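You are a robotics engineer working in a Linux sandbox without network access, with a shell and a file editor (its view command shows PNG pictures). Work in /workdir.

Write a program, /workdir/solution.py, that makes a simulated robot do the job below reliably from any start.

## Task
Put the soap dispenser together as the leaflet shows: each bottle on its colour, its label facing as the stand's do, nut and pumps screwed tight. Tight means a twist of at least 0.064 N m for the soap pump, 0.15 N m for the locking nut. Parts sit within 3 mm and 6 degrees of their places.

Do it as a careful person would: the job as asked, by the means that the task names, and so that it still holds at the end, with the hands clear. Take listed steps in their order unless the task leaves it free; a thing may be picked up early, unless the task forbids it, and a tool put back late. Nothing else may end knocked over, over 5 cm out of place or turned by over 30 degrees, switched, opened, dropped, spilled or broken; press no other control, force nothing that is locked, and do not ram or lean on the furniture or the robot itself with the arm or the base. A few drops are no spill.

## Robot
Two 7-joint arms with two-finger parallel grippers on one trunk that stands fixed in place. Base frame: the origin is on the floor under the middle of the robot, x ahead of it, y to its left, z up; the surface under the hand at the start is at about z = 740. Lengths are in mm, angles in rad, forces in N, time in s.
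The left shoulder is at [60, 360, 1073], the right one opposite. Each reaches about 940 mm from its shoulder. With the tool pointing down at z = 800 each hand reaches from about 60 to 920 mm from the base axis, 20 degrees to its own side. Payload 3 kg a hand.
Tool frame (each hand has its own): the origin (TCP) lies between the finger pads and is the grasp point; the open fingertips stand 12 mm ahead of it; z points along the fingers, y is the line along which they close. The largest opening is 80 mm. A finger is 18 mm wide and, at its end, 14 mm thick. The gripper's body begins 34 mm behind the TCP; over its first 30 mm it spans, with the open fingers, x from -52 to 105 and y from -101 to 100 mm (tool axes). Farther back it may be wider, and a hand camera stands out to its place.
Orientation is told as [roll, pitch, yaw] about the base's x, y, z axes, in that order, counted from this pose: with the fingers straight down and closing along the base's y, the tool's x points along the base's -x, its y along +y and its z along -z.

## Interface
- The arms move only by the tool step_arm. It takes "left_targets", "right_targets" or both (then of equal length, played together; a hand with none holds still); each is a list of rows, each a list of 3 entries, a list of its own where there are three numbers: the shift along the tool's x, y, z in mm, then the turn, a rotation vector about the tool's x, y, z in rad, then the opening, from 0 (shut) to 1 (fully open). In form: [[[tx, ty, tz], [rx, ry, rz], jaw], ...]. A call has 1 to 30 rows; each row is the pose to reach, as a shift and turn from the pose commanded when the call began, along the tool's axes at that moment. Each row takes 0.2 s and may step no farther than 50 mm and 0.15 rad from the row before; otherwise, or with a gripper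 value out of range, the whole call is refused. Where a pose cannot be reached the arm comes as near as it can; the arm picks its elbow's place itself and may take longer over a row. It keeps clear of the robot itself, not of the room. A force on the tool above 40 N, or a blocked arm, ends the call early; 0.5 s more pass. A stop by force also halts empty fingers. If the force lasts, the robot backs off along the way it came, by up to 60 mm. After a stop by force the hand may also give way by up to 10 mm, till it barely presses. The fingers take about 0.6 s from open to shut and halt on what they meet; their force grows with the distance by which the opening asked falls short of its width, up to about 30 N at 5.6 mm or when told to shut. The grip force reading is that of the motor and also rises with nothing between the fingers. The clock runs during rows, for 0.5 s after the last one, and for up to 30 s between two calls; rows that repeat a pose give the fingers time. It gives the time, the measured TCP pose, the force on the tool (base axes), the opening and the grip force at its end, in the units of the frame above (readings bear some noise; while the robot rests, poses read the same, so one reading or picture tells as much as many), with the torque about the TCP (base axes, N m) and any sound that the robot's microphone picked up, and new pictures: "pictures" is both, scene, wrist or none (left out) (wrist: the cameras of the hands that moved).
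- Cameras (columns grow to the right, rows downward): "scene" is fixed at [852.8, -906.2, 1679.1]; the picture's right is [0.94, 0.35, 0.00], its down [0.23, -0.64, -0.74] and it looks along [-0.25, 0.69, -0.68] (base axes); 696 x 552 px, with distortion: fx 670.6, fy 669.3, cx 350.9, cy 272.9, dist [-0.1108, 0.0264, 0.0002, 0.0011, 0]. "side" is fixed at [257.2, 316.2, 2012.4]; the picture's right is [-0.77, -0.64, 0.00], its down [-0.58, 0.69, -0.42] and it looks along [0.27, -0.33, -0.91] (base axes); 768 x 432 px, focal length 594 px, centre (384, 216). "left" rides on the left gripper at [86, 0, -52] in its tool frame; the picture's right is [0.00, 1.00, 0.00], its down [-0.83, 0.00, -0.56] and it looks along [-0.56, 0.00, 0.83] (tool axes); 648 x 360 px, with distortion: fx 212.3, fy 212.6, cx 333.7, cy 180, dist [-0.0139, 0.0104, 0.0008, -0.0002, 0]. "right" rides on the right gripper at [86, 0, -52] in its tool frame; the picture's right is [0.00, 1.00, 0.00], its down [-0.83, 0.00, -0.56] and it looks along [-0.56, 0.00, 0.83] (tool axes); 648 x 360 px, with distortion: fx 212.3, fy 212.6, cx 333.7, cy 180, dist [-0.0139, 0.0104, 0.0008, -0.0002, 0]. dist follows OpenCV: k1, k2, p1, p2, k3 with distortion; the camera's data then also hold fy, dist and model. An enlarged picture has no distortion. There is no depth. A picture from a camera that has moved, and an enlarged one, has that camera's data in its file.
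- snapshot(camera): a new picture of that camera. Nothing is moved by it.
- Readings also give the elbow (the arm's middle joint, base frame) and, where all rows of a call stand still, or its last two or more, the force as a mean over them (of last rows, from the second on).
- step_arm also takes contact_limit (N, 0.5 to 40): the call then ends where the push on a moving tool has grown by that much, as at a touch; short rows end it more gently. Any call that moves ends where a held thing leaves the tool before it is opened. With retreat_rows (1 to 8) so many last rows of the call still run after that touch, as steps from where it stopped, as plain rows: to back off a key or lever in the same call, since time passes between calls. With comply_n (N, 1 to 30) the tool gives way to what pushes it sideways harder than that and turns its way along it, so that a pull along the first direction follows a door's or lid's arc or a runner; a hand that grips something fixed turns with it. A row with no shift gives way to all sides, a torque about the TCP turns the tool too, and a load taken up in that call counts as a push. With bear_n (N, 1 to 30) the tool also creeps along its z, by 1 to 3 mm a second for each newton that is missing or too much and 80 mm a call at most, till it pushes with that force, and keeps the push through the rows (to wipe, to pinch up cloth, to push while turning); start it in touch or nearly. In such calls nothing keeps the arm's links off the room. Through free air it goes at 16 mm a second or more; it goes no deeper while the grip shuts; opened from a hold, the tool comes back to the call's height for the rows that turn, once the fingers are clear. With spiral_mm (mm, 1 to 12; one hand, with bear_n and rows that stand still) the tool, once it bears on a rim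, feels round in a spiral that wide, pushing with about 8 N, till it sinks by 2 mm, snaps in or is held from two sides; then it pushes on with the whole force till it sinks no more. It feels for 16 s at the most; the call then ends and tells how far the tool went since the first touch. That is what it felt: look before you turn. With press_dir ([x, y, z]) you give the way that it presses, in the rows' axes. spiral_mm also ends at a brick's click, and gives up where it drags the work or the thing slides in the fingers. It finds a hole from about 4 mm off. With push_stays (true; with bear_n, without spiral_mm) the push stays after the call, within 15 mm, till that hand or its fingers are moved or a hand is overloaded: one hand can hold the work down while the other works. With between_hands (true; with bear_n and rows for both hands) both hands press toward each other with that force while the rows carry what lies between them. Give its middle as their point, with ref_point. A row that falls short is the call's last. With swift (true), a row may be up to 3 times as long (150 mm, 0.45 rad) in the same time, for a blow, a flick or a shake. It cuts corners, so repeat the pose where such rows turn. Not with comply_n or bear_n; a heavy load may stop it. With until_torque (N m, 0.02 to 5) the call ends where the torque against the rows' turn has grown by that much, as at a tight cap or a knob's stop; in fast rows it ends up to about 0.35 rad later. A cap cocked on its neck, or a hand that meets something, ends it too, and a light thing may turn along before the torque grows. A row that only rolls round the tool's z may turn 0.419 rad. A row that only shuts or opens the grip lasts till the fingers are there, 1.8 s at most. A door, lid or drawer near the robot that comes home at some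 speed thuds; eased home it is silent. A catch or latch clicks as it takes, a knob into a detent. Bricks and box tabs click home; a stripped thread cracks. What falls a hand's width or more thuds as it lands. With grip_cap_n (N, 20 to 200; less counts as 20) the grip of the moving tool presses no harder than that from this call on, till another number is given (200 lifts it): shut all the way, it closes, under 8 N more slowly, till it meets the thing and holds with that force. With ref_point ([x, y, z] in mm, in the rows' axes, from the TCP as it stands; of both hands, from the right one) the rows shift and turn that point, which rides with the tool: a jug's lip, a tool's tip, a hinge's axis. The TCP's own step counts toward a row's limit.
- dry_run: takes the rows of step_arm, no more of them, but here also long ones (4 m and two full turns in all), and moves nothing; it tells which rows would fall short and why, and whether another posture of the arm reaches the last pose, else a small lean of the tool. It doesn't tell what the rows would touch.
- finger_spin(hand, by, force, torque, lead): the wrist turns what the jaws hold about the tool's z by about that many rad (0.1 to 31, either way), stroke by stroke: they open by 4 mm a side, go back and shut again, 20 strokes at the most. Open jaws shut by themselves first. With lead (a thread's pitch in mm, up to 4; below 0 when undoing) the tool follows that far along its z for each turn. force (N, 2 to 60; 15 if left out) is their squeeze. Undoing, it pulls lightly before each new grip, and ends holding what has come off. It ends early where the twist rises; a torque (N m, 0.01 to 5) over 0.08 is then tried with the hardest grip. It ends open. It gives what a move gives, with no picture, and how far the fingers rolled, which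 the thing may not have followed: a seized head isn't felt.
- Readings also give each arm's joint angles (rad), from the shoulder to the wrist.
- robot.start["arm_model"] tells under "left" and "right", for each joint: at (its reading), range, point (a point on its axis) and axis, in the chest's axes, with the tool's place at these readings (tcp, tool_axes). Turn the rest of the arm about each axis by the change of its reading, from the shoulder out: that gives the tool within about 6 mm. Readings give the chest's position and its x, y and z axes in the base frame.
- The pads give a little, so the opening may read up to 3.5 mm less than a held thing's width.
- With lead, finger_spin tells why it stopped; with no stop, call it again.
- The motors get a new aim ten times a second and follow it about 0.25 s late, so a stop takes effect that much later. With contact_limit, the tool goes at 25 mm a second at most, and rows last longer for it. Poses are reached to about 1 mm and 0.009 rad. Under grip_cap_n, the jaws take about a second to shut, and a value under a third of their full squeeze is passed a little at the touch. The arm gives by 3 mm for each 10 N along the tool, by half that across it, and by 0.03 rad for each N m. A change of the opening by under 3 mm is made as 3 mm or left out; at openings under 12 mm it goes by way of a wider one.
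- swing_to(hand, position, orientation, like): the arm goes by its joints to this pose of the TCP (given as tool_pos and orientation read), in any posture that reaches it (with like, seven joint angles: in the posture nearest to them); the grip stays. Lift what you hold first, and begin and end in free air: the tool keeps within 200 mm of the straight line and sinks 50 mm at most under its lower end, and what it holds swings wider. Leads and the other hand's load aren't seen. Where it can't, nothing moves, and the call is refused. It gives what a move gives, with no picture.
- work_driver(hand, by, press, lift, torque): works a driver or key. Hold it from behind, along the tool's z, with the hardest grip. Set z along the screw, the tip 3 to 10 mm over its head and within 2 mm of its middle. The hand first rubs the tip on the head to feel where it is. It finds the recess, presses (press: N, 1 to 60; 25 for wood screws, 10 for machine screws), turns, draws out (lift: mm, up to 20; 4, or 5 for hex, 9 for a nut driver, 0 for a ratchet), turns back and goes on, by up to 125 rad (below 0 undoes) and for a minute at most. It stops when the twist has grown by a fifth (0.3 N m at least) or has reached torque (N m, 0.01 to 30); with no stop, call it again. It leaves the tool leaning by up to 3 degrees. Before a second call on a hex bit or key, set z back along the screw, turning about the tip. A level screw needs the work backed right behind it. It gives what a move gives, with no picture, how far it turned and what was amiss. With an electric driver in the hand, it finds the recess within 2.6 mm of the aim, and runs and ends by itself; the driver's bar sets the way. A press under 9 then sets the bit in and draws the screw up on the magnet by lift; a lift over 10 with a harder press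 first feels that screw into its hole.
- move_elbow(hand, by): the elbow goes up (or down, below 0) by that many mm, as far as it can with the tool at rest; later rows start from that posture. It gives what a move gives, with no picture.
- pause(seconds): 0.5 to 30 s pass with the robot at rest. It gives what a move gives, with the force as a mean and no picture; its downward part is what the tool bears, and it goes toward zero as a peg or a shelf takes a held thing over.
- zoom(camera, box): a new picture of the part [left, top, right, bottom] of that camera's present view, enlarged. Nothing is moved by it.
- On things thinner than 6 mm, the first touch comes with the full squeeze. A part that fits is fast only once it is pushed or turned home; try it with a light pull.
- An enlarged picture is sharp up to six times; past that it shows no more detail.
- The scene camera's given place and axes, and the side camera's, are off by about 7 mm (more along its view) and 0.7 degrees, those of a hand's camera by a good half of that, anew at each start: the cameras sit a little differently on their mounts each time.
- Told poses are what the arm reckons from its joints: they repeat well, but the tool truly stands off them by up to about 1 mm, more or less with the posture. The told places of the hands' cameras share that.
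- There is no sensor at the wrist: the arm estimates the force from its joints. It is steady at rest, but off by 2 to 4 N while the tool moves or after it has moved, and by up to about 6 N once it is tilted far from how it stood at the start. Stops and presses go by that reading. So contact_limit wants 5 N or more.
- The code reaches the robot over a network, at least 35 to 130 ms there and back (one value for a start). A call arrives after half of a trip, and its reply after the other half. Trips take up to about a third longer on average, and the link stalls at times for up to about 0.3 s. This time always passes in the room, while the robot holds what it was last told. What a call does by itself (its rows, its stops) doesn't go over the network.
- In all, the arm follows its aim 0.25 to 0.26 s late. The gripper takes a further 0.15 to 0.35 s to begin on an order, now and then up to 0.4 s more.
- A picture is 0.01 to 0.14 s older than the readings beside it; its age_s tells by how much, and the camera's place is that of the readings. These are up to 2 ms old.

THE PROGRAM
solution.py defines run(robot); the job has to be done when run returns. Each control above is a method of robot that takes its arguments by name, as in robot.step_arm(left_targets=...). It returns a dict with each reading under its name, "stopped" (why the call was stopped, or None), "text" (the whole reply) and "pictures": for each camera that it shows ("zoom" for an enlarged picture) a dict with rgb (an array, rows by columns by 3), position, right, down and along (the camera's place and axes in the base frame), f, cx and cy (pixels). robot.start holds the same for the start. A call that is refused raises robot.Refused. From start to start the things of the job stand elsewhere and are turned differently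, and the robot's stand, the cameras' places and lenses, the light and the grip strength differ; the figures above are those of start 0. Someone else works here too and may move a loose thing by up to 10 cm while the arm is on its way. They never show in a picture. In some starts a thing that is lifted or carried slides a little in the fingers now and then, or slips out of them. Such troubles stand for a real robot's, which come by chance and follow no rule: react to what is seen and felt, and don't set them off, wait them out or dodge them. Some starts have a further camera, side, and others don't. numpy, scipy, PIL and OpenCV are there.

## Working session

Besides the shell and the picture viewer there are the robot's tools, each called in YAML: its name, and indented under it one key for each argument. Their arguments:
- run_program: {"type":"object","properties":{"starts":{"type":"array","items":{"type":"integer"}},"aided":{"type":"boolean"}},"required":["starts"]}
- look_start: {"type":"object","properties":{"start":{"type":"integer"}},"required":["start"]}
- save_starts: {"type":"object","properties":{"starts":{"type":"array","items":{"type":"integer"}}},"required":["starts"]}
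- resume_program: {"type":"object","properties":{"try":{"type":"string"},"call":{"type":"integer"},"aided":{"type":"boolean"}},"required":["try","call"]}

Start 0 reads:
time_s: 0.0
left_tool_pos: [548.3, 153.0, 1037.5]
left_orientation: [0.0, 0.0, 0.0]
left_contact_force: [0.0, 0.0, 0.0]
left_torque: [0.0, 0.0, 0.0]
left_grip_width: 79.9
left_finger_force: 0.1
left_joint angles: [0.291, -0.016, 0.108, 2.18, 0.002, 0.977, 0.4]
left_elbow: [131.0, 329.1, 1390.0]
right_tool_pos: [554.4, -327.8, 1049.5]
right_orientation: [0.0, 0.0, 0.0]
right_contact_force: [0.0, 0.0, 0.0]
right_torque: [0.0, 0.0, 0.0]
right_grip_width: 79.9
right_finger_force: 0.0
right_joint angles: [0.005, -0.131, 0.059, 2.279, 0.009, 0.993, 0.059]
right_elbow: [99.9, -354.9, 1396.9]
chest position: [0.1, -0.0, 1073.0]
chest axes: [[1.0, 0.0, 0.0], [0.0, 1.0, 0.0], [0.0, 0.0, 1.0]]
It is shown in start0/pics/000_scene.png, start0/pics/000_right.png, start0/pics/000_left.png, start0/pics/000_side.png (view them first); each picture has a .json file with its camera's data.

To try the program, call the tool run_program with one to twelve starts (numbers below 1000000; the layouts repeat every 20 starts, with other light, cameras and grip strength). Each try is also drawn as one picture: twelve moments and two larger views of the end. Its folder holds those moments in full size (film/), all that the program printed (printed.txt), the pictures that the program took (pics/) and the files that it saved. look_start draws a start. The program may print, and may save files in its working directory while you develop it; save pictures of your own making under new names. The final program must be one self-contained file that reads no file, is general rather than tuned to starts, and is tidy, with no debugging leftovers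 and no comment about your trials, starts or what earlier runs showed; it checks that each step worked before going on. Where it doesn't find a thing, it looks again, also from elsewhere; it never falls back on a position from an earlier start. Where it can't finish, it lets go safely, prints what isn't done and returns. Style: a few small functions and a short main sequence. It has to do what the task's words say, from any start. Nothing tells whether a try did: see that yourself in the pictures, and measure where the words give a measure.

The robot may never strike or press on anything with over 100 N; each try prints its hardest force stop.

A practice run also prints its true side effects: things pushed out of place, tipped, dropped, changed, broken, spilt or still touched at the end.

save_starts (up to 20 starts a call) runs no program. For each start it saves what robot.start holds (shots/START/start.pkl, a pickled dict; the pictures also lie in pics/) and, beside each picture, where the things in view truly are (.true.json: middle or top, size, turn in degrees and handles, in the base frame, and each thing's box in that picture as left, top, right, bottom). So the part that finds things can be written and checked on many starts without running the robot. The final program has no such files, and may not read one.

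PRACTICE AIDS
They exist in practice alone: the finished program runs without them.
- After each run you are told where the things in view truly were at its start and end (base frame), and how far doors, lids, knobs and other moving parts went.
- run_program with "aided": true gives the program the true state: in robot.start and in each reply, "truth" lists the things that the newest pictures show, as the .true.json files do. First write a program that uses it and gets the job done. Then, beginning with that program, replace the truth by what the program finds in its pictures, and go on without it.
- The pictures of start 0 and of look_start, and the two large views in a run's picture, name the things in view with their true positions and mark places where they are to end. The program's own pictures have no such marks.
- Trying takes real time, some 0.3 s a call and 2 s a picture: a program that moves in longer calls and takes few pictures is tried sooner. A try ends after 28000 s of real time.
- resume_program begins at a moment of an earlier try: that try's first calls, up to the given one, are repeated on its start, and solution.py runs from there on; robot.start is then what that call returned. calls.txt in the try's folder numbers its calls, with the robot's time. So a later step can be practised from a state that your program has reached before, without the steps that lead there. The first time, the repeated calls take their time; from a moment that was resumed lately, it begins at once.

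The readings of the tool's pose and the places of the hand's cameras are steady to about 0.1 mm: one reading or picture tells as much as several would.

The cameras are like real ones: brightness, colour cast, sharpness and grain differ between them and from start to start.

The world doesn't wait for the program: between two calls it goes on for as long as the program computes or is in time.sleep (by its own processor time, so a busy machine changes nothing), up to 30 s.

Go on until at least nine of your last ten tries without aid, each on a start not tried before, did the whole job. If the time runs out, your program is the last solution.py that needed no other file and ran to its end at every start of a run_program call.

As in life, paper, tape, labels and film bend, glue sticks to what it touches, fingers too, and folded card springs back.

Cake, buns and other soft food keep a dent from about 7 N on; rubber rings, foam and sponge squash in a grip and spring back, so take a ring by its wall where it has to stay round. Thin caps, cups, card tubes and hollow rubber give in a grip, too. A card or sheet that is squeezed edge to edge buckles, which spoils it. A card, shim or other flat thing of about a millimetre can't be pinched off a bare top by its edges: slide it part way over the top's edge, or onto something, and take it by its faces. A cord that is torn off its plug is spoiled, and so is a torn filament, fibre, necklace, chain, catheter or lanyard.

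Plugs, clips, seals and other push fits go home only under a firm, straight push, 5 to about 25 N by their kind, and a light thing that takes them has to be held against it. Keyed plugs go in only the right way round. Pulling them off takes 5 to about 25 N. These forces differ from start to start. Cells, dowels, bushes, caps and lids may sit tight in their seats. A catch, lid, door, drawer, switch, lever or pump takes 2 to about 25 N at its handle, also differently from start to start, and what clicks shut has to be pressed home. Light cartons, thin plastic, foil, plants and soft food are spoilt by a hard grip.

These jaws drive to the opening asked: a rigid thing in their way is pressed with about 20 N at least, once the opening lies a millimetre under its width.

```bash
cd /workdir; ls -laR . | head -60; cat start0/pics/*.json | head -150; nproc; free -g
```

```text
.:
total 16
drwxr-xr-x  4 agent agent 4096 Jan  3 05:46 .
drwxr-xr-x 22 root  root  4096 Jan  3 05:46 ..
drwxr-xr-x  2 agent agent 4096 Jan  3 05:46 pics
drwxr-xr-x  3 agent agent 4096 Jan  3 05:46 start0

./pics:
total 8
drwxr-xr-x 2 agent agent 4096 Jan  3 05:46 .
drwxr-xr-x 4 agent agent 4096 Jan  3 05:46 ..

./start0:
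total 12
drwxr-xr-x 3 agent agent 4096 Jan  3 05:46 .
drwxr-xr-x 4 agent agent 4096 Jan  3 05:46 ..
drwxr-xr-x 2 agent agent 4096 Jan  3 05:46 pics

./start0/pics:
total 1772
drwxr-xr-x 2 agent agent   4096 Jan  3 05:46 .
drwxr-xr-x 3 agent agent   4096 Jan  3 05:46 ..
-rw-r--r-- 1 agent agent    272 Jan  1  1970 000_left.json
-rw-r--r-- 1 agent agent 341251 Jan  1  1970 000_left.png
-rw-r--r-- 1 agent agent    272 Jan  1  1970 000_right.json
-rw-r--r-- 1 agent agent 374237 Jan  1  1970 000_right.png
-rw-r--r-- 1 agent agent    273 Jan  1  1970 000_scene.json
-rw-r--r-- 1 agent agent 580077 Jan  1  1970 000_scene.png
-rw-r--r-- 1 agent agent    196 Jan  1  1970 000_side.json
-rw-r--r-- 1 agent agent 486604 Jan  1  1970 000_side.png
{"position": [460.9, 153.2, 1091.4], "right": [-0.002, 1.0, -0.0004], "down": [0.8272, 0.0018, 0.5619], "along": [0.5619, 0.0008, -0.8272], "f": 212.3, "cx": 333.7, "cy": 180.0, "fy": 212.6, "dist": [-0.0139, 0.0104, 0.0008, -0.0002, 0], "model": "radial", "age_s": 0.038}{"position": [467.8, -327.9, 1102.0], "right": [-0.001, 1.0, 0.0004], "down": [0.8273, 0.0006, 0.5618], "along": [0.5618, 0.0009, -0.8273], "f": 212.3, "cx": 333.7, "cy": 180.0, "fy": 212.6, "dist": [-0.0139, 0.0104, 0.0008, -0.0002, 0], "model": "radial", "age_s": 0.025}{"position": [852.8, -906.2, 1679.1], "right": [0.9382, 0.3462, 0.0], "down": [0.2343, -0.635, -0.7362], "along": [-0.2548, 0.6906, -0.6768], "f": 670.6, "cx": 350.9, "cy": 272.9, "fy": 669.3, "dist": [-0.1108, 0.0264, 0.0002, 0.0011, 0], "model": "radial", "age_s": 0.121}{"position": [257.2, 316.2, 2012.4], "right": [-0.7662, -0.6426, 0.0], "down": [-0.5817, 0.6936, -0.4249], "along": [0.273, -0.3255, -0.9053], "f": 593.5, "cx": 384.0, "cy": 216.0, "age_s": 0.092}2
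               total        used        free      shared  buff/cache   available
Mem:               3           0           3           0           0           3
Swap:              0           0           0
```

View /workdir/start0/pics/000_scene.png

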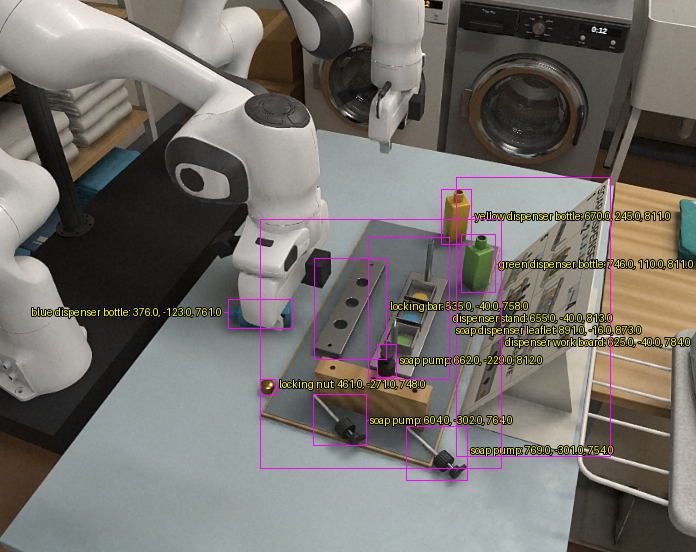

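View /workdir/start0/pics/000_right.png

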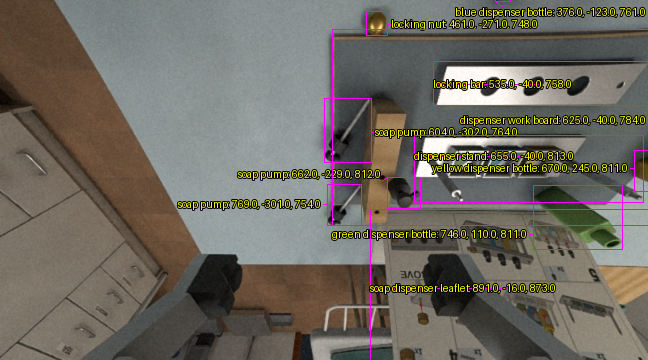

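View /workdir/start0/pics/000_left.png

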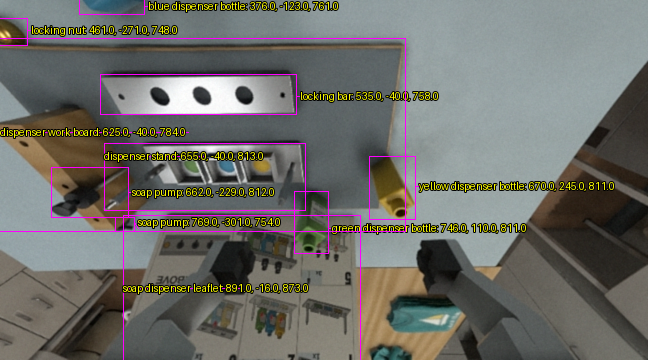

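View /workdir/start0/pics/000_side.png

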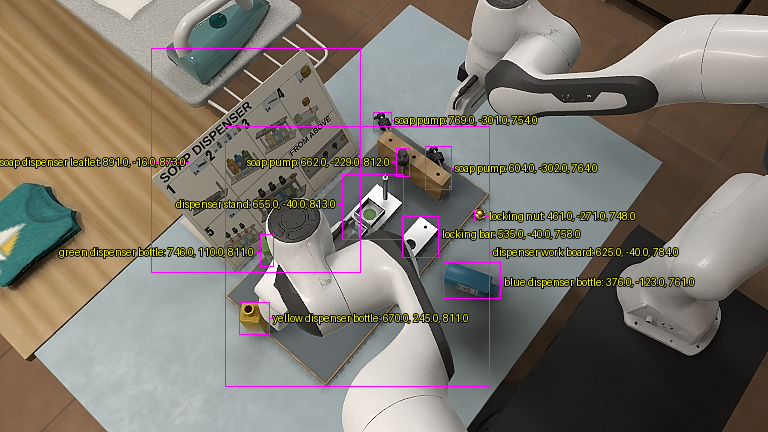

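save_starts:
  starts: [0,1,2,3,4,5,6,7,8,9,10,11,12,13,14,15,16,17,18,19]

```text
shots/0: start.pkl, pics/000_scene.true.json, pics/000_right.true.json, pics/000_left.true.json, pics/000_side.true.json
shots/1: start.pkl, pics/000_scene.true.json, pics/000_right.true.json, pics/000_left.true.json, pics/000_side.true.json
shots/2: start.pkl, pics/000_scene.true.json, pics/000_right.true.json, pics/000_left.true.json, pics/000_side.true.json
shots/3: start.pkl, pics/000_scene.true.json, pics/000_right.true.json, pics/000_left.true.json, pics/000_side.true.json
shots/4: start.pkl, pics/000_scene.true.json, pics/000_right.true.json, pics/000_left.true.json, pics/000_side.true.json
shots/5: start.pkl, pics/000_scene.true.json, pics/000_right.true.json, pics/000_left.true.json, pics/000_side.true.json
shots/6: start.pkl, pics/000_scene.true.json, pics/000_right.true.json, pics/000_left.true.json, pics/000_side.true.json
shots/7: start.pkl, pics/000_scene.true.json, pics/000_right.true.json, pics/000_left.true.json, pics/000_side.true.json
shots/8: start.pkl, pics/000_scene.true.json, pics/000_right.true.json, pics/000_left.true.json, pics/000_side.true.json
shots/9: start.pkl, pics/000_scene.true.json, pics/000_right.true.json, pics/000_left.true.json, pics/000_side.true.json
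shots/10: start.pkl, pics/000_scene.true.json, pics/000_right.true.json, pics/000_left.true.json, pics/000_side.true.json
shots/11: start.pkl, pics/000_scene.true.json, pics/000_right.true.json, pics/000_left.true.json, pics/000_side.true.json
shots/12: start.pkl, pics/000_scene.true.json, pics/000_right.true.json, pics/000_left.true.json, pics/000_side.true.json
shots/13: start.pkl, pics/000_scene.true.json, pics/000_right.true.json, pics/000_left.true.json, pics/000_side.true.json
shots/14: start.pkl, pics/000_scene.true.json, pics/000_right.true.json, pics/000_left.true.json, pics/000_side.true.json
shots/15: start.pkl, pics/000_scene.true.json, pics/000_right.true.json, pics/000_left.true.json, pics/000_side.true.json
shots/16: start.pkl, pics/000_scene.true.json, pics/000_right.true.json, pics/000_left.true.json, pics/000_side.true.json
shots/17: start.pkl, pics/000_scene.true.json, pics/000_right.true.json, pics/000_left.true.json, pics/000_side.true.json
shots/18: start.pkl, pics/000_scene.true.json, pics/000_right.true.json, pics/000_left.true.json, pics/000_side.true.json
shots/19: start.pkl, pics/000_scene.true.json, pics/000_right.true.json, pics/000_left.true.json, pics/000_side.true.json
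```

```bash
cd /workdir; ls -R shots/0; cat shots/0/pics/000_scene.true.json; python3 -c "
import pickle
d=pickle.load(open('shots/0/start.pkl','rb'))
for k,v in d.items():
    if k=='pictures':
        for c,p in v.items(): print(c,{a:(b if a!='rgb' else b.shape) for a,b in p.items()})
    else: print(k,':',v)
"; python3 -V; pip list 2>/dev/null
```

```text
shots/0:
pics
start.pkl

shots/0/pics:
000_left.json
000_left.png
000_left.true.json
000_right.json
000_right.png
000_right.true.json
000_scene.json
000_scene.png
000_scene.true.json
000_side.json
000_side.png
000_side.true.json
{"time_s": 0.0, "things": [{"name": "yellow dispenser bottle", "centre": [670.0, 245.0, 811.0], "size": [42.0, 42.0, 121.0], "yaw": 125.0, "tilt": 0, "foot_top_z": [751.0, 872.0], "box": [441, 189, 471, 244]}, {"name": "blue dispenser bottle", "centre": [376.0, -123.0, 761.0], "size": [42.0, 42.0, 121.0], "yaw": 19.0, "tilt": 90, "foot_top_z": [740.0, 782.0], "box": [228, 299, 292, 328]}, {"name": "green dispenser bottle", "centre": [746.0, 110.0, 811.0], "size": [42.0, 42.0, 121.0], "yaw": -130.0, "tilt": 0, "foot_top_z": [751.0, 872.0], "box": [461, 234, 495, 292]}, {"name": "locking bar", "centre": [535.0, -40.0, 758.0], "size": [264.0, 52.0, 15.0], "yaw": -90.0, "tilt": 0, "foot_top_z": [751.0, 766.0], "box": [314, 258, 386, 359]}, {"name": "soap pump", "centre": [769.0, -301.0, 754.0], "size": [30.0, 37.0, 116.0], "yaw": 60.0, "tilt": 90, "foot_top_z": [736.0, 772.0], "box": [406, 426, 467, 480]}, {"name": "soap pump", "centre": [662.0, -229.0, 812.0], "size": [30.0, 37.0, 116.0], "yaw": -143.0, "tilt": 3, "foot_top_z": [752.0, 871.0], "box": [377, 344, 396, 377]}, {"name": "soap pump", "centre": [604.0, -302.0, 764.0], "size": [30.0, 37.0, 116.0], "yaw": 58.0, "tilt": 90, "foot_top_z":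 [742.0, 786.0], "box": [313, 394, 366, 445]}, {"name": "locking nut", "centre": [461.0, -271.0, 748.0], "size": [25.0, 25.0, 17.0], "yaw": 126.0, "tilt": 0, "foot_top_z": [740.0, 757.0], "box": [260, 379, 275, 395]}, {"name": "dispenser stand", "centre": [655.0, -40.0, 813.0], "size": [270.0, 80.0, 125.0], "yaw": -90.0, "tilt": 0, "foot_top_z": [751.0, 876.0], "box": [368, 237, 449, 379]}, {"name": "dispenser work board", "centre": [625.0, -40.0, 784.0], "size": [580.0, 300.0, 89.0], "yaw": -90.0, "tilt": 0, "foot_top_z": [740.0, 829.0], "box": [260, 219, 501, 468]}, {"name": "soap dispenser leaflet", "centre": [891.0, -16.0, 873.0], "size": [420.0, 193.0, 265.0], "yaw": -91.0, "tilt": 0, "foot_top_z": [740.0, 1005.0], "box": [456, 177, 610, 456]}]}stopped : None
text : time_s: 0.0
left_tool_pos: [548.3, 153.0, 1037.5]
left_orientation: [0.0, 0.0, 0.0]
left_contact_force: [0.0, 0.0, 0.0]
left_torque: [0.0, 0.0, 0.0]
left_grip_width: 79.9
left_finger_force: 0.1
left_joint angles: [0.291, -0.016, 0.108, 2.18, 0.002, 0.977, 0.4]
left_elbow: [131.0, 329.1, 1390.0]
right_tool_pos: [554.4, -327.8, 1049.5]
right_orientation: [0.0, 0.0, 0.0]
right_contact_force: [0.0, 0.0, 0.0]
right_torque: [0.0, 0.0, 0.0]
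right_grip_width: 79.9
right_finger_force: 0.0
right_joint angles: [0.005, -0.131, 0.059, 2.279, 0.009, 0.993, 0.059]
right_elbow: [99.9, -354.9, 1396.9]
chest position: [0.1, -0.0, 1073.0]
chest axes: [[1.0, 0.0, 0.0], [0.0, 1.0, 0.0], [0.0, 0.0, 1.0]]
time_s : 0.0
left_tool_pos : [548.3, 153.0, 1037.5]
left_orientation : [0.0, 0.0, 0.0]
left_contact_force : [0.0, 0.0, 0.0]
left_torque : [0.0, 0.0, 0.0]
left_grip_width : 79.9
left_finger_force : 0.1
left_joint angles : [0.291, -0.016, 0.108, 2.18, 0.002, 0.977, 0.4]
left_elbow : [131.0, 329.1, 1390.0]
right_tool_pos : [554.4, -327.8, 1049.5]
right_orientation : [0.0, 0.0, 0.0]
right_contact_force : [0.0, 0.0, 0.0]
right_torque : [0.0, 0.0, 0.0]
right_grip_width : 79.9
right_finger_force : 0.0
right_joint angles : [0.005, -0.131, 0.059, 2.279, 0.009, 0.993, 0.059]
right_elbow : [99.9, -354.9, 1396.9]
chest position : [0.1, -0.0, 1073.0]
chest axes : [[1.0, 0.0, 0.0], [0.0, 1.0, 0.0], [0.0, 0.0, 1.0]]
scene {'position': array([ 852.8, -906.2, 1679.1]), 'right': array([0.9382, 0.3462, 0.    ]), 'down': array([ 0.2343, -0.635 , -0.7362]), 'along': array([-0.2548,  0.6906, -0.6768]), 'f': 670.6, 'cx': 350.9, 'cy': 272.9, 'fy': 669.3, 'dist': array([-0.1108,  0.0264,  0.0002,  0.0011,  0.    ]), 'model': 'radial', 'age_s': 0.121, 'rgb': (552, 696, 3)}
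right {'position': array([ 467.8, -327.9, 1102. ]), 'right': array([-1.e-03,  1.e+00,  4.e-04]), 'down': array([8.273e-01, 6.000e-04, 5.618e-01]), 'along': array([ 0.5618,  0.0009, -0.8273]), 'f': 212.3, 'cx': 333.7, 'cy': 180.0, 'fy': 212.6, 'dist': array([-0.0139,  0.0104,  0.0008, -0.0002,  0.    ]), 'model': 'radial', 'age_s': 0.025, 'rgb': (360, 648, 3)}
left {'position': array([ 460.9,  153.2, 1091.4]), 'right': array([-2.e-03,  1.e+00, -4.e-04]), 'down': array([0.8272, 0.0018, 0.5619]), 'along': array([ 5.619e-01,  8.000e-04, -8.272e-01]), 'f': 212.3, 'cx': 333.7, 'cy': 180.0, 'fy': 212.6, 'dist': array([-0.0139,  0.0104,  0.0008, -0.0002,  0.    ]), 'model': 'radial', 'age_s': 0.038, 'rgb': (360, 648, 3)}
side {'position': array([ 257.2,  316.2, 2012.4]), 'right': array([-0.7662, -0.6426,  0.    ]), 'down': array([-0.5817,  0.6936, -0.4249]), 'along': array([ 0.273 , -0.3255, -0.9053]), 'f': 593.5, 'cx': 384.0, 'cy': 216.0, 'age_s': 0.092, 'rgb': (432, 768, 3)}
arm_model : {'left': {'at': [0.29234, -0.01606, 0.10821, 2.17939, 0.00227, 0.97738, 0.39933], 'range': [[-2.86234, 2.86234], [-1.72788, 1.72788], [-2.86234, 2.86234], [0.10472, 3.03687], [-2.86234, 2.86234], [-0.57596, 3.12414], [-3.64774, 2.07694]], 'point': [[60.0, 360.0, 0.0], [60.0, 360.0, 0.0], [55.2, 361.5, 316.0], [131.1, 329.3, 317.3], [467.0, 187.4, 171.2], [467.0, 187.4, 171.2], [548.1, 153.2, 64.2]], 'axis': [[0.0, 0.0, -1.0], [0.2881, 0.9576, 0.0], [0.0153, -0.0046, -0.9999], [0.3898, 0.9209, 0.0017], [-0.7642, 0.3224, 0.5586], [0.3887, 0.9214, -0.0002], [-0.0006, 0.0004, 1.0]], 'slides': [False, False, False, False, False, False, False], 'tcp': [548.2, 153.1, -35.8], 'tool_axes': [[-1.0, -0.0001, -0.0006], [-0.0001, 1.0, -0.0004], [0.0006, -0.0004, -1.0]]}, 'right': {'at': [0.00471, -0.13073,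 0.05899, 2.2787, 0.00942, 0.99327, 0.05864], 'range': [[-2.86234, 2.86234], [-1.72788, 1.72788], [-2.86234, 2.86234], [0.10472, 3.03687], [-2.86234, 2.86234], [-0.57596, 3.12414], [-3.64774, 2.07694]], 'point': [[60.0, -360.0, 0.0], [60.0, -360.0, 0.0], [18.8, -360.2, 313.3], [100.4, -355.0, 324.0], [466.6, -332.9, 183.6], [466.6, -332.9, 183.6], [554.4, -327.8, 76.6]], 'axis': [[0.0, 0.0, 1.0], [-0.0047, 1.0, 0.0], [-0.1304, -0.0006, 0.9915], [-0.0631, 0.998, -0.0077], [0.8365, 0.0487, -0.5457], [-0.0579, 0.9983, 0.0002], [0.0003, 0.0002, -1.0]], 'slides': [False, False, False, False, False, False, False], 'tcp': [554.5, -327.7, -23.4], 'tool_axes': [[-1.0, 0.0006, -0.0003], [0.0006, 1.0, 0.0002], [0.0003, 0.0002, -1.0]]}}
Python 3.13.15
```

```bash
cd /workdir; python3 -c "
import json,glob,pickle
for s in range(20):
    seen={}
    for f in glob.glob(f'shots/{s}/pics/*.true.json'):
        for t in json.load(open(f))['things']:
            seen[(t['name'],tuple(t['centre']))]=t
    d=pickle.load(open(f'shots/{s}/start.pkl','rb'))
    print('== start',s,d['left_tool_pos'],d['right_tool_pos'],d['chest position'],d['pictures']['scene']['position'],list(d['pictures']))
    for k in sorted(seen):
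        t=seen[k]; print('   ',t['name'][:22].ljust(22),[int(x) for x in t['centre']],[int(x) for x in t['size']],t['yaw'],t['tilt'],t['foot_top_z'],{a:b for a,b in t.items() if a not in('name','centre','size','yaw','tilt','foot_top_z','box')} or '')
"; python3 -c "
import numpy,scipy,cv2,PIL; print(numpy.__version__,scipy.__version__,cv2.__version__,PIL.__version__)
import matplotlib"; which gcc g++
```

```text
== start 0 [548.3, 153.0, 1037.5] [554.4, -327.8, 1049.5] [0.1, -0.0, 1073.0] [ 852.8 -906.2 1679.1] ['scene', 'right', 'left', 'side']
    blue dispenser bottle  [376, -123, 761] [42, 42, 121] 19.0 90 [740.0, 782.0] 
    dispenser stand        [655, -40, 813] [270, 80, 125] -90.0 0 [751.0, 876.0] 
    dispenser work board   [625, -40, 784] [580, 300, 89] -90.0 0 [740.0, 829.0] 
    green dispenser bottle [746, 110, 811] [42, 42, 121] -130.0 0 [751.0, 872.0] 
    locking bar            [535, -40, 758] [264, 52, 15] -90.0 0 [751.0, 766.0] 
    locking nut            [461, -271, 748] [25, 25, 17] 126.0 0 [740.0, 757.0] 
    soap dispenser leaflet [891, -16, 873] [420, 193, 265] -91.0 0 [740.0, 1005.0] 
    soap pump              [604, -302, 764] [30, 37, 116] 58.0 90 [742.0, 786.0] 
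    soap pump              [662, -229, 812] [30, 37, 116] -143.0 3 [752.0, 871.0] 
    soap pump              [769, -301, 754] [30, 37, 116] 60.0 90 [736.0, 772.0] 
    yellow dispenser bottl [670, 245, 811] [42, 42, 121] 125.0 0 [751.0, 872.0] 
== start 1 [535.6, 330.9, 1038.2] [651.1, -245.4, 1089.4] [-0.1, -0.2, 1073.1] [1226.8  489.4 1451.2] ['scene', 'right', 'left', 'side']
    blue dispenser bottle  [696, 482, 761] [42, 42, 121] -168.0 90 [740.0, 782.0] 
    dispenser stand        [655, 110, 813] [270, 80, 125] -90.0 0 [751.0, 876.0] 
    dispenser work board   [625, 110, 784] [580, 300, 89] -90.0 0 [740.0, 829.0] 
    green dispenser bottle [875, 344, 763] [42, 42, 121] -107.0 89 [740.0, 786.0] 
    locking bar            [535, 110, 758] [264, 52, 15] -90.0 0 [751.0, 766.0] 
    locking nut            [482, -172, 759] [25, 25, 17] -168.0 0 [751.0, 768.0] 
    soap pump              [400, -48, 753] [30, 37, 116] 35.0 90 [731.0, 775.0] 
    soap pump              [617, -182, 764] [30, 37, 116] -119.0 90 [742.0, 786.0] 
    soap pump              [762, -188, 764] [30, 37, 116] -160.0 90 [742.0, 786.0] 
    yellow dispenser bottl [754, 143, 811] [42, 42, 121] 128.0 0 [751.0, 872.0] 
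== start 2 [635.0, 274.7, 1104.4] [553.6, -211.2, 1008.1] [-0.1, -0.1, 1073.0] [1101.6 -269.4 1581.6] ['scene', 'right', 'left', 'side']
    blue dispenser bottle  [776, 494, 761] [42, 42, 121] 11.0 90 [740.0, 782.0] 
    dispenser stand        [755, 110, 813] [270, 80, 125] -90.0 0 [751.0, 876.0] 
    dispenser work board   [725, 110, 784] [580, 300, 89] -90.0 0 [740.0, 829.0] 
    green dispenser bottle [837, 266, 811] [42, 42, 121] 103.0 0 [751.0, 872.0] 
    locking bar            [631, -21, 758] [264, 52, 15] -92.0 0 [751.0, 766.0] 
    locking nut            [827, 103, 759] [25, 25, 17] -127.0 0 [751.0, 768.0] 
    soap pump              [748, -182, 753] [30, 37, 116] -1.0 90 [731.0, 775.0] 
    soap pump              [750, -46, 764] [30, 37, 116] 77.0 90 [742.0, 786.0] 
    soap pump              [819, -207, 753] [30, 37, 116] -93.0 90 [731.0, 775.0] 
    yellow dispenser bottl [647, 180, 811] [42, 42, 121] 117.0 0 [751.0, 872.0] 
== start 3 [463.3, 229.7, 1076.8] [551.1, -295.6, 1062.3] [0.0, -0.0, 1073.1] [ 954.5 -792.8 1795.6] ['scene', 'right', 'left', 'side']
    blue dispenser bottle  [479, 165, 811] [42, 42, 121] 177.0 0 [751.0, 872.0] 
    dispenser stand        [655, -90, 813] [270, 80, 125] -90.0 0 [751.0, 876.0] 
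    dispenser work board   [625, -90, 784] [580, 300, 89] -90.0 0 [740.0, 829.0] 
    green dispenser bottle [754, 146, 811] [42, 42, 121] -66.0 0 [751.0, 872.0] 
    locking bar            [535, -90, 758] [264, 52, 15] -90.0 0 [751.0, 766.0] 
    locking nut            [490, -338, 759] [25, 25, 17] -5.0 0 [751.0, 768.0] 
    soap pump              [463, -233, 755] [30, 37, 116] -179.0 90 [737.0, 774.0] 
    soap pump              [571, -381, 755] [30, 37, 116] -9.0 91 [735.0, 774.0] 
    soap pump              [723, -1, 764] [30, 37, 116] 132.0 90 [742.0, 786.0] 
    yellow dispenser bottl [588, 155, 811] [42, 42, 121] -14.0 0 [751.0, 872.0] 
== start 4 [558.4, 212.4, 1085.7] [566.7, -323.9, 1048.2] [-0.0, -0.1, 1073.0] [1089.8 -470.5 1409. ] ['scene', 'right', 'left', 'side']
    blue dispenser bottle  [657, 152, 811] [42, 42, 121] -110.0 0 [751.0, 872.0] 
    dispenser stand        [655, -40, 813] [270, 80, 125] -90.0 0 [751.0, 876.0] 
    dispenser work board   [625, -40, 784] [580, 300, 89] -90.0 0 [740.0, 829.0] 
    green dispenser bottle [748, 226, 811] [42, 42, 121] -83.0 0 [751.0, 872.0] 
    locking bar            [535, -40, 758] [264, 52, 15] -90.0 0 [751.0, 766.0] 
    locking nut            [642, -323, 759] [25, 25, 17] -112.0 0 [751.0, 768.0] 
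    soap pump              [482, -263, 764] [30, 37, 116] 99.0 90 [742.0, 786.0] 
    soap pump              [696, -211, 764] [30, 37, 116] 89.0 90 [742.0, 786.0] 
    soap pump              [725, -323, 754] [30, 37, 116] 39.0 90 [736.0, 772.0] 
    yellow dispenser bottl [659, 220, 811] [42, 42, 121] 171.0 0 [751.0, 872.0] 
== start 5 [522.3, 216.0, 1042.3] [543.0, -220.3, 1004.8] [0.0, -0.0, 1072.9] [  -2.5 -857.1 2155. ] ['scene', 'right', 'left', 'side']
    blue dispenser bottle  [521, 288, 811] [42, 42, 121] 83.0 0 [751.0, 872.0] 
    dispenser stand        [655, 10, 813] [270, 80, 125] -90.0 0 [751.0, 876.0] 
    dispenser work board   [625, 10, 784] [580, 300, 89] -90.0 0 [740.0, 829.0] 
    green dispenser bottle [651, 294, 811] [42, 42, 121] -17.0 0 [751.0, 872.0] 
    locking bar            [513, -20, 758] [264, 52, 15] -70.0 0 [751.0, 766.0] 
    locking nut            [460, -187, 748] [25, 25, 17] -168.0 0 [740.0, 757.0] 
    soap dispenser leaflet [903, -13, 873] [420, 193, 265] -90.0 0 [740.0, 1005.0] 
    soap pump              [493, -247, 764] [30, 37, 116] 157.0 90 [742.0, 786.0] 
    soap pump              [617, -266, 764] [30, 37, 116] -112.0 90 [742.0, 786.0] 
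    soap pump              [787, -284, 753] [30, 37, 116] -47.0 90 [731.0, 775.0] 
    yellow dispenser bottl [670, 379, 761] [42, 42, 121] 103.0 90 [740.0, 782.0] 
== start 6 [565.7, 196.2, 1068.0] [632.5, -240.3, 1008.8] [0.0, -0.0, 1073.0] [ 979.4  479.1 1407.2] ['scene', 'right', 'left', 'side']
    blue dispenser bottle  [382, 57, 761] [42, 42, 121] 66.0 90 [740.0, 782.0] 
    dispenser stand        [655, 10, 813] [270, 80, 125] -90.0 0 [751.0, 876.0] 
    dispenser work board   [625, 10, 784] [580, 300, 89] -90.0 0 [740.0, 829.0] 
    green dispenser bottle [753, 211, 811] [42, 42, 121] -145.0 0 [751.0, 872.0] 
    locking bar            [535, 10, 758] [264, 52, 15] -90.0 0 [751.0, 766.0] 
    locking nut            [464, -96, 754] [25, 25, 17] -171.0 36 [738.0, 770.0] 
    soap dispenser leaflet [895, 10, 873] [420, 193, 265] -90.0 0 [740.0, 1005.0] 
    soap pump              [464, -258, 764] [30, 37, 116] 127.0 90 [742.0, 786.0] 
    soap pump              [575, -227, 812] [30, 37, 116] -157.0 5 [752.0, 871.0] 
    soap pump              [724, -148, 764] [30, 37, 116] 108.0 90 [742.0, 786.0] 
    yellow dispenser bottl [486, 229, 811] [42, 42, 121] -170.0 0 [751.0, 872.0] 
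== start 7 [490.2, 293.0, 1044.5] [405.2, -66.3, 1079.0] [0.0, 0.0, 1073.1] [ 395.5 -483.1 1553.9] ['scene', 'right', 'left', 'side']
    blue dispenser bottle  [815, 396, 811] [42, 42, 121] -38.0 0 [751.0, 872.0] 
    dispenser stand        [705, 110, 813] [270, 80, 125] -90.0 0 [751.0, 876.0] 
    dispenser work board   [675, 110, 784] [580, 300, 89] -90.0 0 [740.0, 829.0] 
    green dispenser bottle [526, 337, 811] [42, 42, 121] 47.0 0 [751.0, 872.0] 
    locking bar            [585, 110, 758] [264, 52, 15] -90.0 0 [751.0, 766.0] 
    locking nut            [790, 13, 759] [25, 25, 17] -172.0 0 [751.0, 768.0] 
    soap pump              [489, 3, 752] [30, 37, 116] 157.0 87 [726.0, 778.0] 
    soap pump              [747, -171, 764] [30, 37, 116] -103.0 90 [742.0, 786.0] 
    soap pump              [772, -81, 812] [30, 37, 116] 166.0 1 [754.0, 870.0] 
    yellow dispenser bottl [638, 361, 811] [42, 42, 121] 51.0 0 [751.0, 872.0] 
== start 8 [616.1, 226.7, 1079.7] [542.0, -217.8, 1077.0] [0.2, 0.1, 1073.0] [1212.3 -525.3 1835.2] ['scene', 'right', 'left', 'side']
    blue dispenser bottle  [671, 241, 811] [42, 42, 121] 94.0 0 [751.0, 872.0] 
    dispenser stand        [655, -40, 813] [270, 80, 125] -90.0 0 [751.0, 876.0] 
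    dispenser work board   [625, -40, 784] [580, 300, 89] -90.0 0 [740.0, 829.0] 
    green dispenser bottle [521, 180, 811] [42, 42, 121] 112.0 0 [751.0, 872.0] 
    locking bar            [506, -82, 758] [264, 52, 15] 116.0 0 [751.0, 766.0] 
    locking nut            [788, -283, 748] [25, 25, 17] 49.0 0 [740.0, 757.0] 
    soap dispenser leaflet [899, 71, 873] [420, 193, 265] -91.0 0 [740.0, 1005.0] 
    soap pump              [581, -328, 764] [30, 37, 116] 110.0 90 [742.0, 786.0] 
    soap pump              [629, -238, 812] [30, 37, 116] 11.0 0 [754.0, 870.0] 
    soap pump              [812, -142, 754] [30, 37, 116] 57.0 90 [736.0, 772.0] 
    yellow dispenser bottl [561, 248, 811] [42, 42, 121] -1.0 0 [751.0, 872.0] 
== start 9 [465.3, 316.1, 1045.4] [514.0, -191.9, 1016.7] [0.0, 0.0, 1072.9] [ 797.   397.9 1617.2] ['scene', 'right', 'left', 'side']
    blue dispenser bottle  [670, 309, 811] [42, 42, 121] 50.0 0 [751.0, 872.0] 
    dispenser stand        [655, 60, 813] [270, 80, 125] -90.0 0 [751.0, 876.0] 
    dispenser work board   [625, 60, 784] [580, 300, 89] -90.0 0 [740.0, 829.0] 
    green dispenser bottle [697, 239, 811] [42, 42, 121] -30.0 0 [751.0, 872.0] 
    locking bar            [535, 60, 758] [264, 52, 15] -90.0 0 [751.0, 766.0] 
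    locking nut            [464, -166, 752] [25, 25, 17] -84.0 90 [738.0, 767.0] 
    soap pump              [569, -330, 753] [30, 37, 116] -112.0 90 [731.0, 775.0] 
    soap pump              [657, -334, 753] [30, 37, 116] -105.0 90 [731.0, 775.0] 
    soap pump              [780, 121, 756] [30, 37, 116] 7.0 86 [728.0, 784.0] 
    yellow dispenser bottl [388, 152, 761] [42, 42, 121] 104.0 90 [740.0, 782.0] 
== start 10 [566.1, 286.5, 1041.7] [619.7, -157.5, 1051.9] [-0.1, 0.0, 1073.1] [ 258.6 -640.2 1368. ] ['scene', 'right', 'left', 'side']
    blue dispenser bottle  [661, 337, 811] [42, 42, 121] -161.0 0 [751.0, 872.0] 
    dispenser stand        [655, 60, 813] [270, 80, 125] -90.0 0 [751.0, 876.0] 
    dispenser work board   [625, 60, 784] [580, 300, 89] -90.0 0 [740.0, 829.0] 
    green dispenser bottle [737, 321, 811] [42, 42, 121] -154.0 0 [751.0, 872.0] 
    locking bar            [513, 106, 758] [264, 52, 15] 75.0 0 [751.0, 766.0] 
    locking nut            [464, -140, 754] [25, 25, 17] 136.0 34 [737.0, 771.0] 
    soap dispenser leaflet [895, 60, 873] [420, 193, 265] -90.0 0 [740.0, 1005.0] 
    soap pump              [612, -215, 764] [30, 37, 116] -110.0 90 [742.0, 786.0] 
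    soap pump              [695, -197, 764] [30, 37, 116] 77.0 90 [742.0, 786.0] 
    soap pump              [764, -231, 756] [30, 37, 116] 94.0 94 [734.0, 779.0] 
    yellow dispenser bottl [506, 333, 811] [42, 42, 121] -121.0 0 [751.0, 872.0] 
== start 11 [434.5, 322.3, 1027.7] [535.1, -95.4, 1022.3] [0.0, 0.1, 1072.9] [1191.8  161.7 1556.1] ['scene', 'right', 'left', 'side']
    blue dispenser bottle  [750, 497, 761] [42, 42, 121] 139.0 90 [740.0, 782.0] 
    dispenser stand        [655, 110, 813] [270, 80, 125] -90.0 0 [751.0, 876.0] 
    dispenser work board   [625, 110, 784] [580, 300, 89] -90.0 0 [740.0, 829.0] 
    green dispenser bottle [751, 237, 811] [42, 42, 121] -96.0 0 [751.0, 872.0] 
    locking bar            [505, 136, 758] [264, 52, 15] -113.0 0 [751.0, 766.0] 
    locking nut            [665, -149, 759] [25, 25, 17] -154.0 0 [751.0, 768.0] 
    soap dispenser leaflet [904, 45, 873] [420, 193, 265] -90.0 0 [740.0, 1005.0] 
    soap pump              [484, -29, 764] [30, 37, 116] 44.0 90 [742.0, 786.0] 
    soap pump              [753, 59, 764] [30, 37, 116] 163.0 90 [742.0, 786.0] 
    soap pump              [757, -80, 774] [30, 37, 116] -4.0 109 [739.0, 810.0] 
    yellow dispenser bottl [592, 375, 811] [42, 42, 121] -6.0 0 [751.0, 872.0] 
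== start 12 [580.2, 153.5, 1022.3] [483.0, -202.4, 1033.0] [0.1, -0.0, 1072.9] [ 278.  -681.8 1891.1] ['scene', 'right', 'left', 'side']
    blue dispenser bottle  [810, 17, 811] [42, 42, 121] 99.0 0 [751.0, 872.0] 
    dispenser stand        [705, -40, 813] [270, 80, 125] -90.0 0 [751.0, 876.0] 
    dispenser work board   [675, -40, 784] [580, 300, 89] -90.0 0 [740.0, 829.0] 
    green dispenser bottle [680, 235, 811] [42, 42, 121] -169.0 0 [751.0, 872.0] 
    locking bar            [585, -40, 758] [264, 52, 15] -90.0 0 [751.0, 766.0] 
    locking nut            [703, -303, 759] [25, 25, 17] -149.0 0 [751.0, 768.0] 
    soap pump              [534, -292, 764] [30, 37, 116] 173.0 90 [742.0, 786.0] 
    soap pump              [637, -317, 764] [30, 37, 116] -118.0 90 [742.0, 786.0] 
    soap pump              [710, -228, 766] [30, 37, 116] 104.0 90 [750.0, 781.0] 
    yellow dispenser bottl [534, 193, 811] [42, 42, 121] -152.0 0 [751.0, 872.0] 
== start 13 [630.6, 276.8, 1024.6] [511.5, -192.6, 1017.4] [0.1, -0.1, 1073.1] [1148.9  473.3 1577.6] ['scene', 'right', 'left', 'side']
    blue dispenser bottle  [521, 274, 811] [42, 42, 121] 163.0 0 [751.0, 872.0] 
    dispenser stand        [655, 60, 813] [270, 80, 125] -90.0 0 [751.0, 876.0] 
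    dispenser work board   [625, 60, 784] [580, 300, 89] -90.0 0 [740.0, 829.0] 
    green dispenser bottle [753, 300, 811] [42, 42, 121] 16.0 0 [751.0, 872.0] 
    locking bar            [535, 60, 758] [264, 52, 15] -90.0 0 [751.0, 766.0] 
    locking nut            [459, -54, 748] [25, 25, 17] -95.0 0 [740.0, 757.0] 
    soap dispenser leaflet [895, 60, 873] [420, 193, 265] -90.0 0 [740.0, 1005.0] 
    soap pump              [459, 56, 752] [30, 37, 116] -168.0 88 [730.0, 775.0] 
    soap pump              [515, -271, 753] [30, 37, 116] 68.0 90 [731.0, 775.0] 
    soap pump              [874, -282, 753] [30, 37, 116] -60.0 90 [731.0, 775.0] 
    yellow dispenser bottl [555, 425, 761] [42, 42, 121] 65.0 90 [740.0, 782.0] 
== start 14 [557.9, 266.3, 1019.5] [512.7, -137.3, 1041.8] [-0.1, 0.2, 1072.9] [1021.1 -466.  1421.9] ['scene', 'right', 'left', 'side']
    blue dispenser bottle  [555, 232, 811] [42, 42, 121] -115.0 0 [751.0, 872.0] 
    dispenser stand        [655, 60, 813] [270, 80, 125] -90.0 0 [751.0, 876.0] 
    dispenser work board   [625, 60, 784] [580, 300, 89] -90.0 0 [740.0, 829.0] 
    green dispenser bottle [765, 340, 811] [42, 42, 121] 131.0 0 [751.0, 872.0] 
    locking bar            [561, 23, 758] [264, 52, 15] 93.0 0 [751.0, 766.0] 
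    locking nut            [481, -31, 759] [25, 25, 17] 175.0 0 [751.0, 768.0] 
    soap dispenser leaflet [899, 39, 873] [420, 193, 265] -91.0 0 [740.0, 1005.0] 
    soap pump              [642, -198, 764] [30, 37, 116] 63.0 90 [742.0, 786.0] 
    soap pump              [735, -47, 762] [30, 37, 116] 73.0 90 [742.0, 783.0] 
    soap pump              [754, -245, 754] [30, 37, 116] 92.0 90 [736.0, 772.0] 
    yellow dispenser bottl [591, 304, 811] [42, 42, 121] 89.0 0 [751.0, 872.0] 
== start 15 [592.2, 307.3, 1070.9] [573.6, -308.0, 1028.2] [-0.0, -0.0, 1073.0] [ 977.2 -342.9 1638.2] ['scene', 'right', 'left', 'side']
    blue dispenser bottle  [750, 147, 811] [42, 42, 121] -108.0 0 [751.0, 872.0] 
    dispenser stand        [655, 10, 813] [270, 80, 125] -90.0 0 [751.0, 876.0] 
    dispenser work board   [625, 10, 784] [580, 300, 89] -90.0 0 [740.0, 829.0] 
    green dispenser bottle [658, 387, 761] [42, 42, 121] 82.0 90 [740.0, 782.0] 
    locking bar            [550, 31, 758] [264, 52, 15] 101.0 0 [751.0, 766.0] 
    locking nut            [462, -269, 753] [25, 25, 17] -79.0 30 [739.0, 768.0] 
    soap dispenser leaflet [894, 87, 873] [420, 193, 265] -88.0 0 [740.0, 1005.0] 
    soap pump              [585, -258, 764] [30, 37, 116] 86.0 90 [742.0, 786.0] 
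    soap pump              [664, -332, 753] [30, 37, 116] 76.0 90 [731.0, 775.0] 
    soap pump              [782, -273, 754] [30, 37, 116] -17.0 90 [736.0, 772.0] 
    yellow dispenser bottl [721, 252, 811] [42, 42, 121] -37.0 0 [751.0, 872.0] 
== start 16 [583.6, 224.0, 1093.9] [599.5, -298.4, 1072.3] [-0.0, -0.1, 1072.9] [1055.2 -389.1 1588.1] ['scene', 'right', 'left', 'side']
    blue dispenser bottle  [723, 257, 811] [42, 42, 121] 68.0 0 [751.0, 872.0] 
    dispenser stand        [755, 10, 813] [270, 80, 125] -90.0 0 [751.0, 876.0] 
    dispenser work board   [725, 10, 784] [580, 300, 89] -90.0 0 [740.0, 829.0] 
    green dispenser bottle [839, 282, 811] [42, 42, 121] -171.0 0 [751.0, 872.0] 
    locking bar            [635, 10, 758] [264, 52, 15] -90.0 0 [751.0, 766.0] 
    locking nut            [831, -110, 759] [25, 25, 17] 17.0 0 [751.0, 768.0] 
    soap pump              [563, -127, 754] [30, 37, 116] -103.0 90 [736.0, 772.0] 
    soap pump              [627, -268, 754] [30, 37, 116] 13.0 90 [736.0, 772.0] 
    soap pump              [700, -323, 753] [30, 37, 116] -115.0 90 [731.0, 775.0] 
    yellow dispenser bottl [488, 239, 761] [42, 42, 121] -117.0 90 [740.0, 782.0] 
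== start 17 [622.6, 170.8, 1016.9] [527.8, -237.7, 1072.6] [-0.1, -0.0, 1073.1] [ 984.   269.  1527.2] ['scene', 'right', 'left', 'side']
    blue dispenser bottle  [514, 257, 811] [42, 42, 121] -105.0 0 [751.0, 872.0] 
    dispenser stand        [655, 10, 813] [270, 80, 125] -90.0 0 [751.0, 876.0] 
    dispenser work board   [625, 10, 784] [580, 300, 89] -90.0 0 [740.0, 829.0] 
    green dispenser bottle [732, -32, 811] [42, 42, 121] 80.0 0 [751.0, 872.0] 
    locking bar            [566, 17, 758] [264, 52, 15] 92.0 0 [751.0, 766.0] 
    locking nut            [479, -34, 759] [25, 25, 17] -62.0 0 [751.0, 768.0] 
    soap dispenser leaflet [901, 0, 873] [420, 193, 265] -91.0 0 [740.0, 1005.0] 
    soap pump              [524, -187, 762] [30, 37, 116] -86.0 89 [738.0, 787.0] 
    soap pump              [692, -270, 764] [30, 37, 116] -105.0 90 [742.0, 786.0] 
    soap pump              [748, -128, 767] [30, 37, 116] 67.0 98 [737.0, 796.0] 
    yellow dispenser bottl [600, 237, 811] [42, 42, 121] -75.0 0 [751.0, 872.0] 
== start 18 [603.1, 270.2, 1061.4] [548.7, -209.8, 1081.7] [-0.0, -0.1, 1073.0] [1285.  -612.  1539.5] ['scene', 'right', 'left', 'side']
    blue dispenser bottle  [485, 235, 811] [42, 42, 121] -143.0 0 [751.0, 872.0] 
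    dispenser stand        [655, 60, 813] [270, 80, 125] -90.0 0 [751.0, 876.0] 
    dispenser work board   [625, 60, 784] [580, 300, 89] -90.0 0 [740.0, 829.0] 
    green dispenser bottle [745, 201, 811] [42, 42, 121] -121.0 0 [751.0, 872.0] 
    locking bar            [535, 60, 758] [264, 52, 15] -90.0 0 [751.0, 766.0] 
    locking nut            [456, -48, 748] [25, 25, 17] -109.0 0 [740.0, 757.0] 
    soap dispenser leaflet [901, 74, 873] [420, 193, 265] -90.0 0 [740.0, 1005.0] 
    soap pump              [657, -183, 811] [30, 37, 116] 38.0 5 [751.0, 871.0] 
    soap pump              [714, -190, 764] [30, 37, 116] 73.0 90 [742.0, 786.0] 
    soap pump              [749, -140, 764] [30, 37, 116] -137.0 90 [742.0, 786.0] 
    yellow dispenser bottl [609, 262, 811] [42, 42, 121] 70.0 0 [751.0, 872.0] 
== start 19 [528.1, 383.0, 1028.8] [565.4, -146.2, 1072.8] [-0.1, -0.1, 1073.0] [ 124.6 -558.7 1358.3] ['scene', 'right', 'left', 'side']
    blue dispenser bottle  [553, 297, 811] [42, 42, 121] -177.0 0 [751.0, 872.0] 
    dispenser stand        [705, 60, 813] [270, 80, 125] -90.0 0 [751.0, 876.0] 
    dispenser work board   [675, 60, 784] [580, 300, 89] -90.0 0 [740.0, 829.0] 
    green dispenser bottle [671, 323, 811] [42, 42, 121] 161.0 0 [751.0, 872.0] 
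    locking bar            [585, 60, 758] [264, 52, 15] -90.0 0 [751.0, 766.0] 
    locking nut            [648, -243, 752] [25, 25, 17] -11.0 86 [735.0, 769.0] 
    soap pump              [505, -220, 755] [30, 37, 116] -148.0 90 [737.0, 774.0] 
    soap pump              [689, -190, 765] [30, 37, 116] 88.0 90 [747.0, 783.0] 
    soap pump              [768, 48, 764] [30, 37, 116] 165.0 90 [742.0, 786.0] 
    yellow dispenser bottl [418, 240, 761] [42, 42, 121] 79.0 90 [740.0, 782.0] 
2.3.5 1.16.1 4.12.0 12.3.0Traceback (most recent call last):
  File "<string>", line 3, in <module>
    import matplotlib
ModuleNotFoundError: No module named 'matplotlib'
which: no gcc in (/usr/local/sbin:/usr/local/bin:/usr/sbin:/usr/bin:/sbin:/bin)
which: no g++ in (/usr/local/sbin:/usr/local/bin:/usr/sbin:/usr/bin:/sbin:/bin)
```

```bash
cd /workdir; mkdir -p v; python3 -c "
import cv2,numpy as np
for cam in ['scene','side']:
  for g in range(0,20,6):
    ims=[]
    for s in range(g,min(g+6,20)):
        im=cv2.imread(f'shots/{s}/pics/000_{cam}.png'); 
        print(s,cam,im.shape)
        k=min(660/im.shape[1],500/im.shape[0]); im=cv2.resize(im,None,fx=k,fy=k,interpolation=cv2.INTER_AREA)
        c=np.zeros((500,660,3),np.uint8); c[:im.shape[0],:im.shape[1]]=im
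        cv2.putText(c,str(s),(5,30),0,1,(0,0,255),2); ims.append(c)
    while len(ims)<6: ims.append(ims[0]*0)
    cv2.imwrite(f'v/{cam}_{g}.png',np.vstack([np.hstack(ims[:3]),np.hstack(ims[3:])]))
"
```

```text
0 scene (552, 696, 3)
1 scene (552, 696, 3)
2 scene (552, 696, 3)
3 scene (552, 696, 3)
4 scene (552, 696, 3)
5 scene (552, 696, 3)
6 scene (552, 696, 3)
7 scene (552, 696, 3)
8 scene (552, 696, 3)
9 scene (552, 696, 3)
10 scene (552, 696, 3)
11 scene (552, 696, 3)
12 scene (552, 696, 3)
13 scene (552, 696, 3)
14 scene (552, 696, 3)
15 scene (552, 696, 3)
16 scene (552, 696, 3)
17 scene (552, 696, 3)
18 scene (552, 696, 3)
19 scene (552, 696, 3)
0 side (432, 768, 3)
1 side (432, 768, 3)
2 side (432, 768, 3)
3 side (432, 768, 3)
4 side (432, 768, 3)
5 side (432, 768, 3)
6 side (432, 768, 3)
7 side (432, 768, 3)
8 side (432, 768, 3)
9 side (432, 768, 3)
10 side (432, 768, 3)
11 side (432, 768, 3)
12 side (432, 768, 3)
13 side (432, 768, 3)
14 side (432, 768, 3)
15 side (432, 768, 3)
16 side (432, 768, 3)
17 side (432, 768, 3)
18 side (432, 768, 3)
19 side (432, 768, 3)
```

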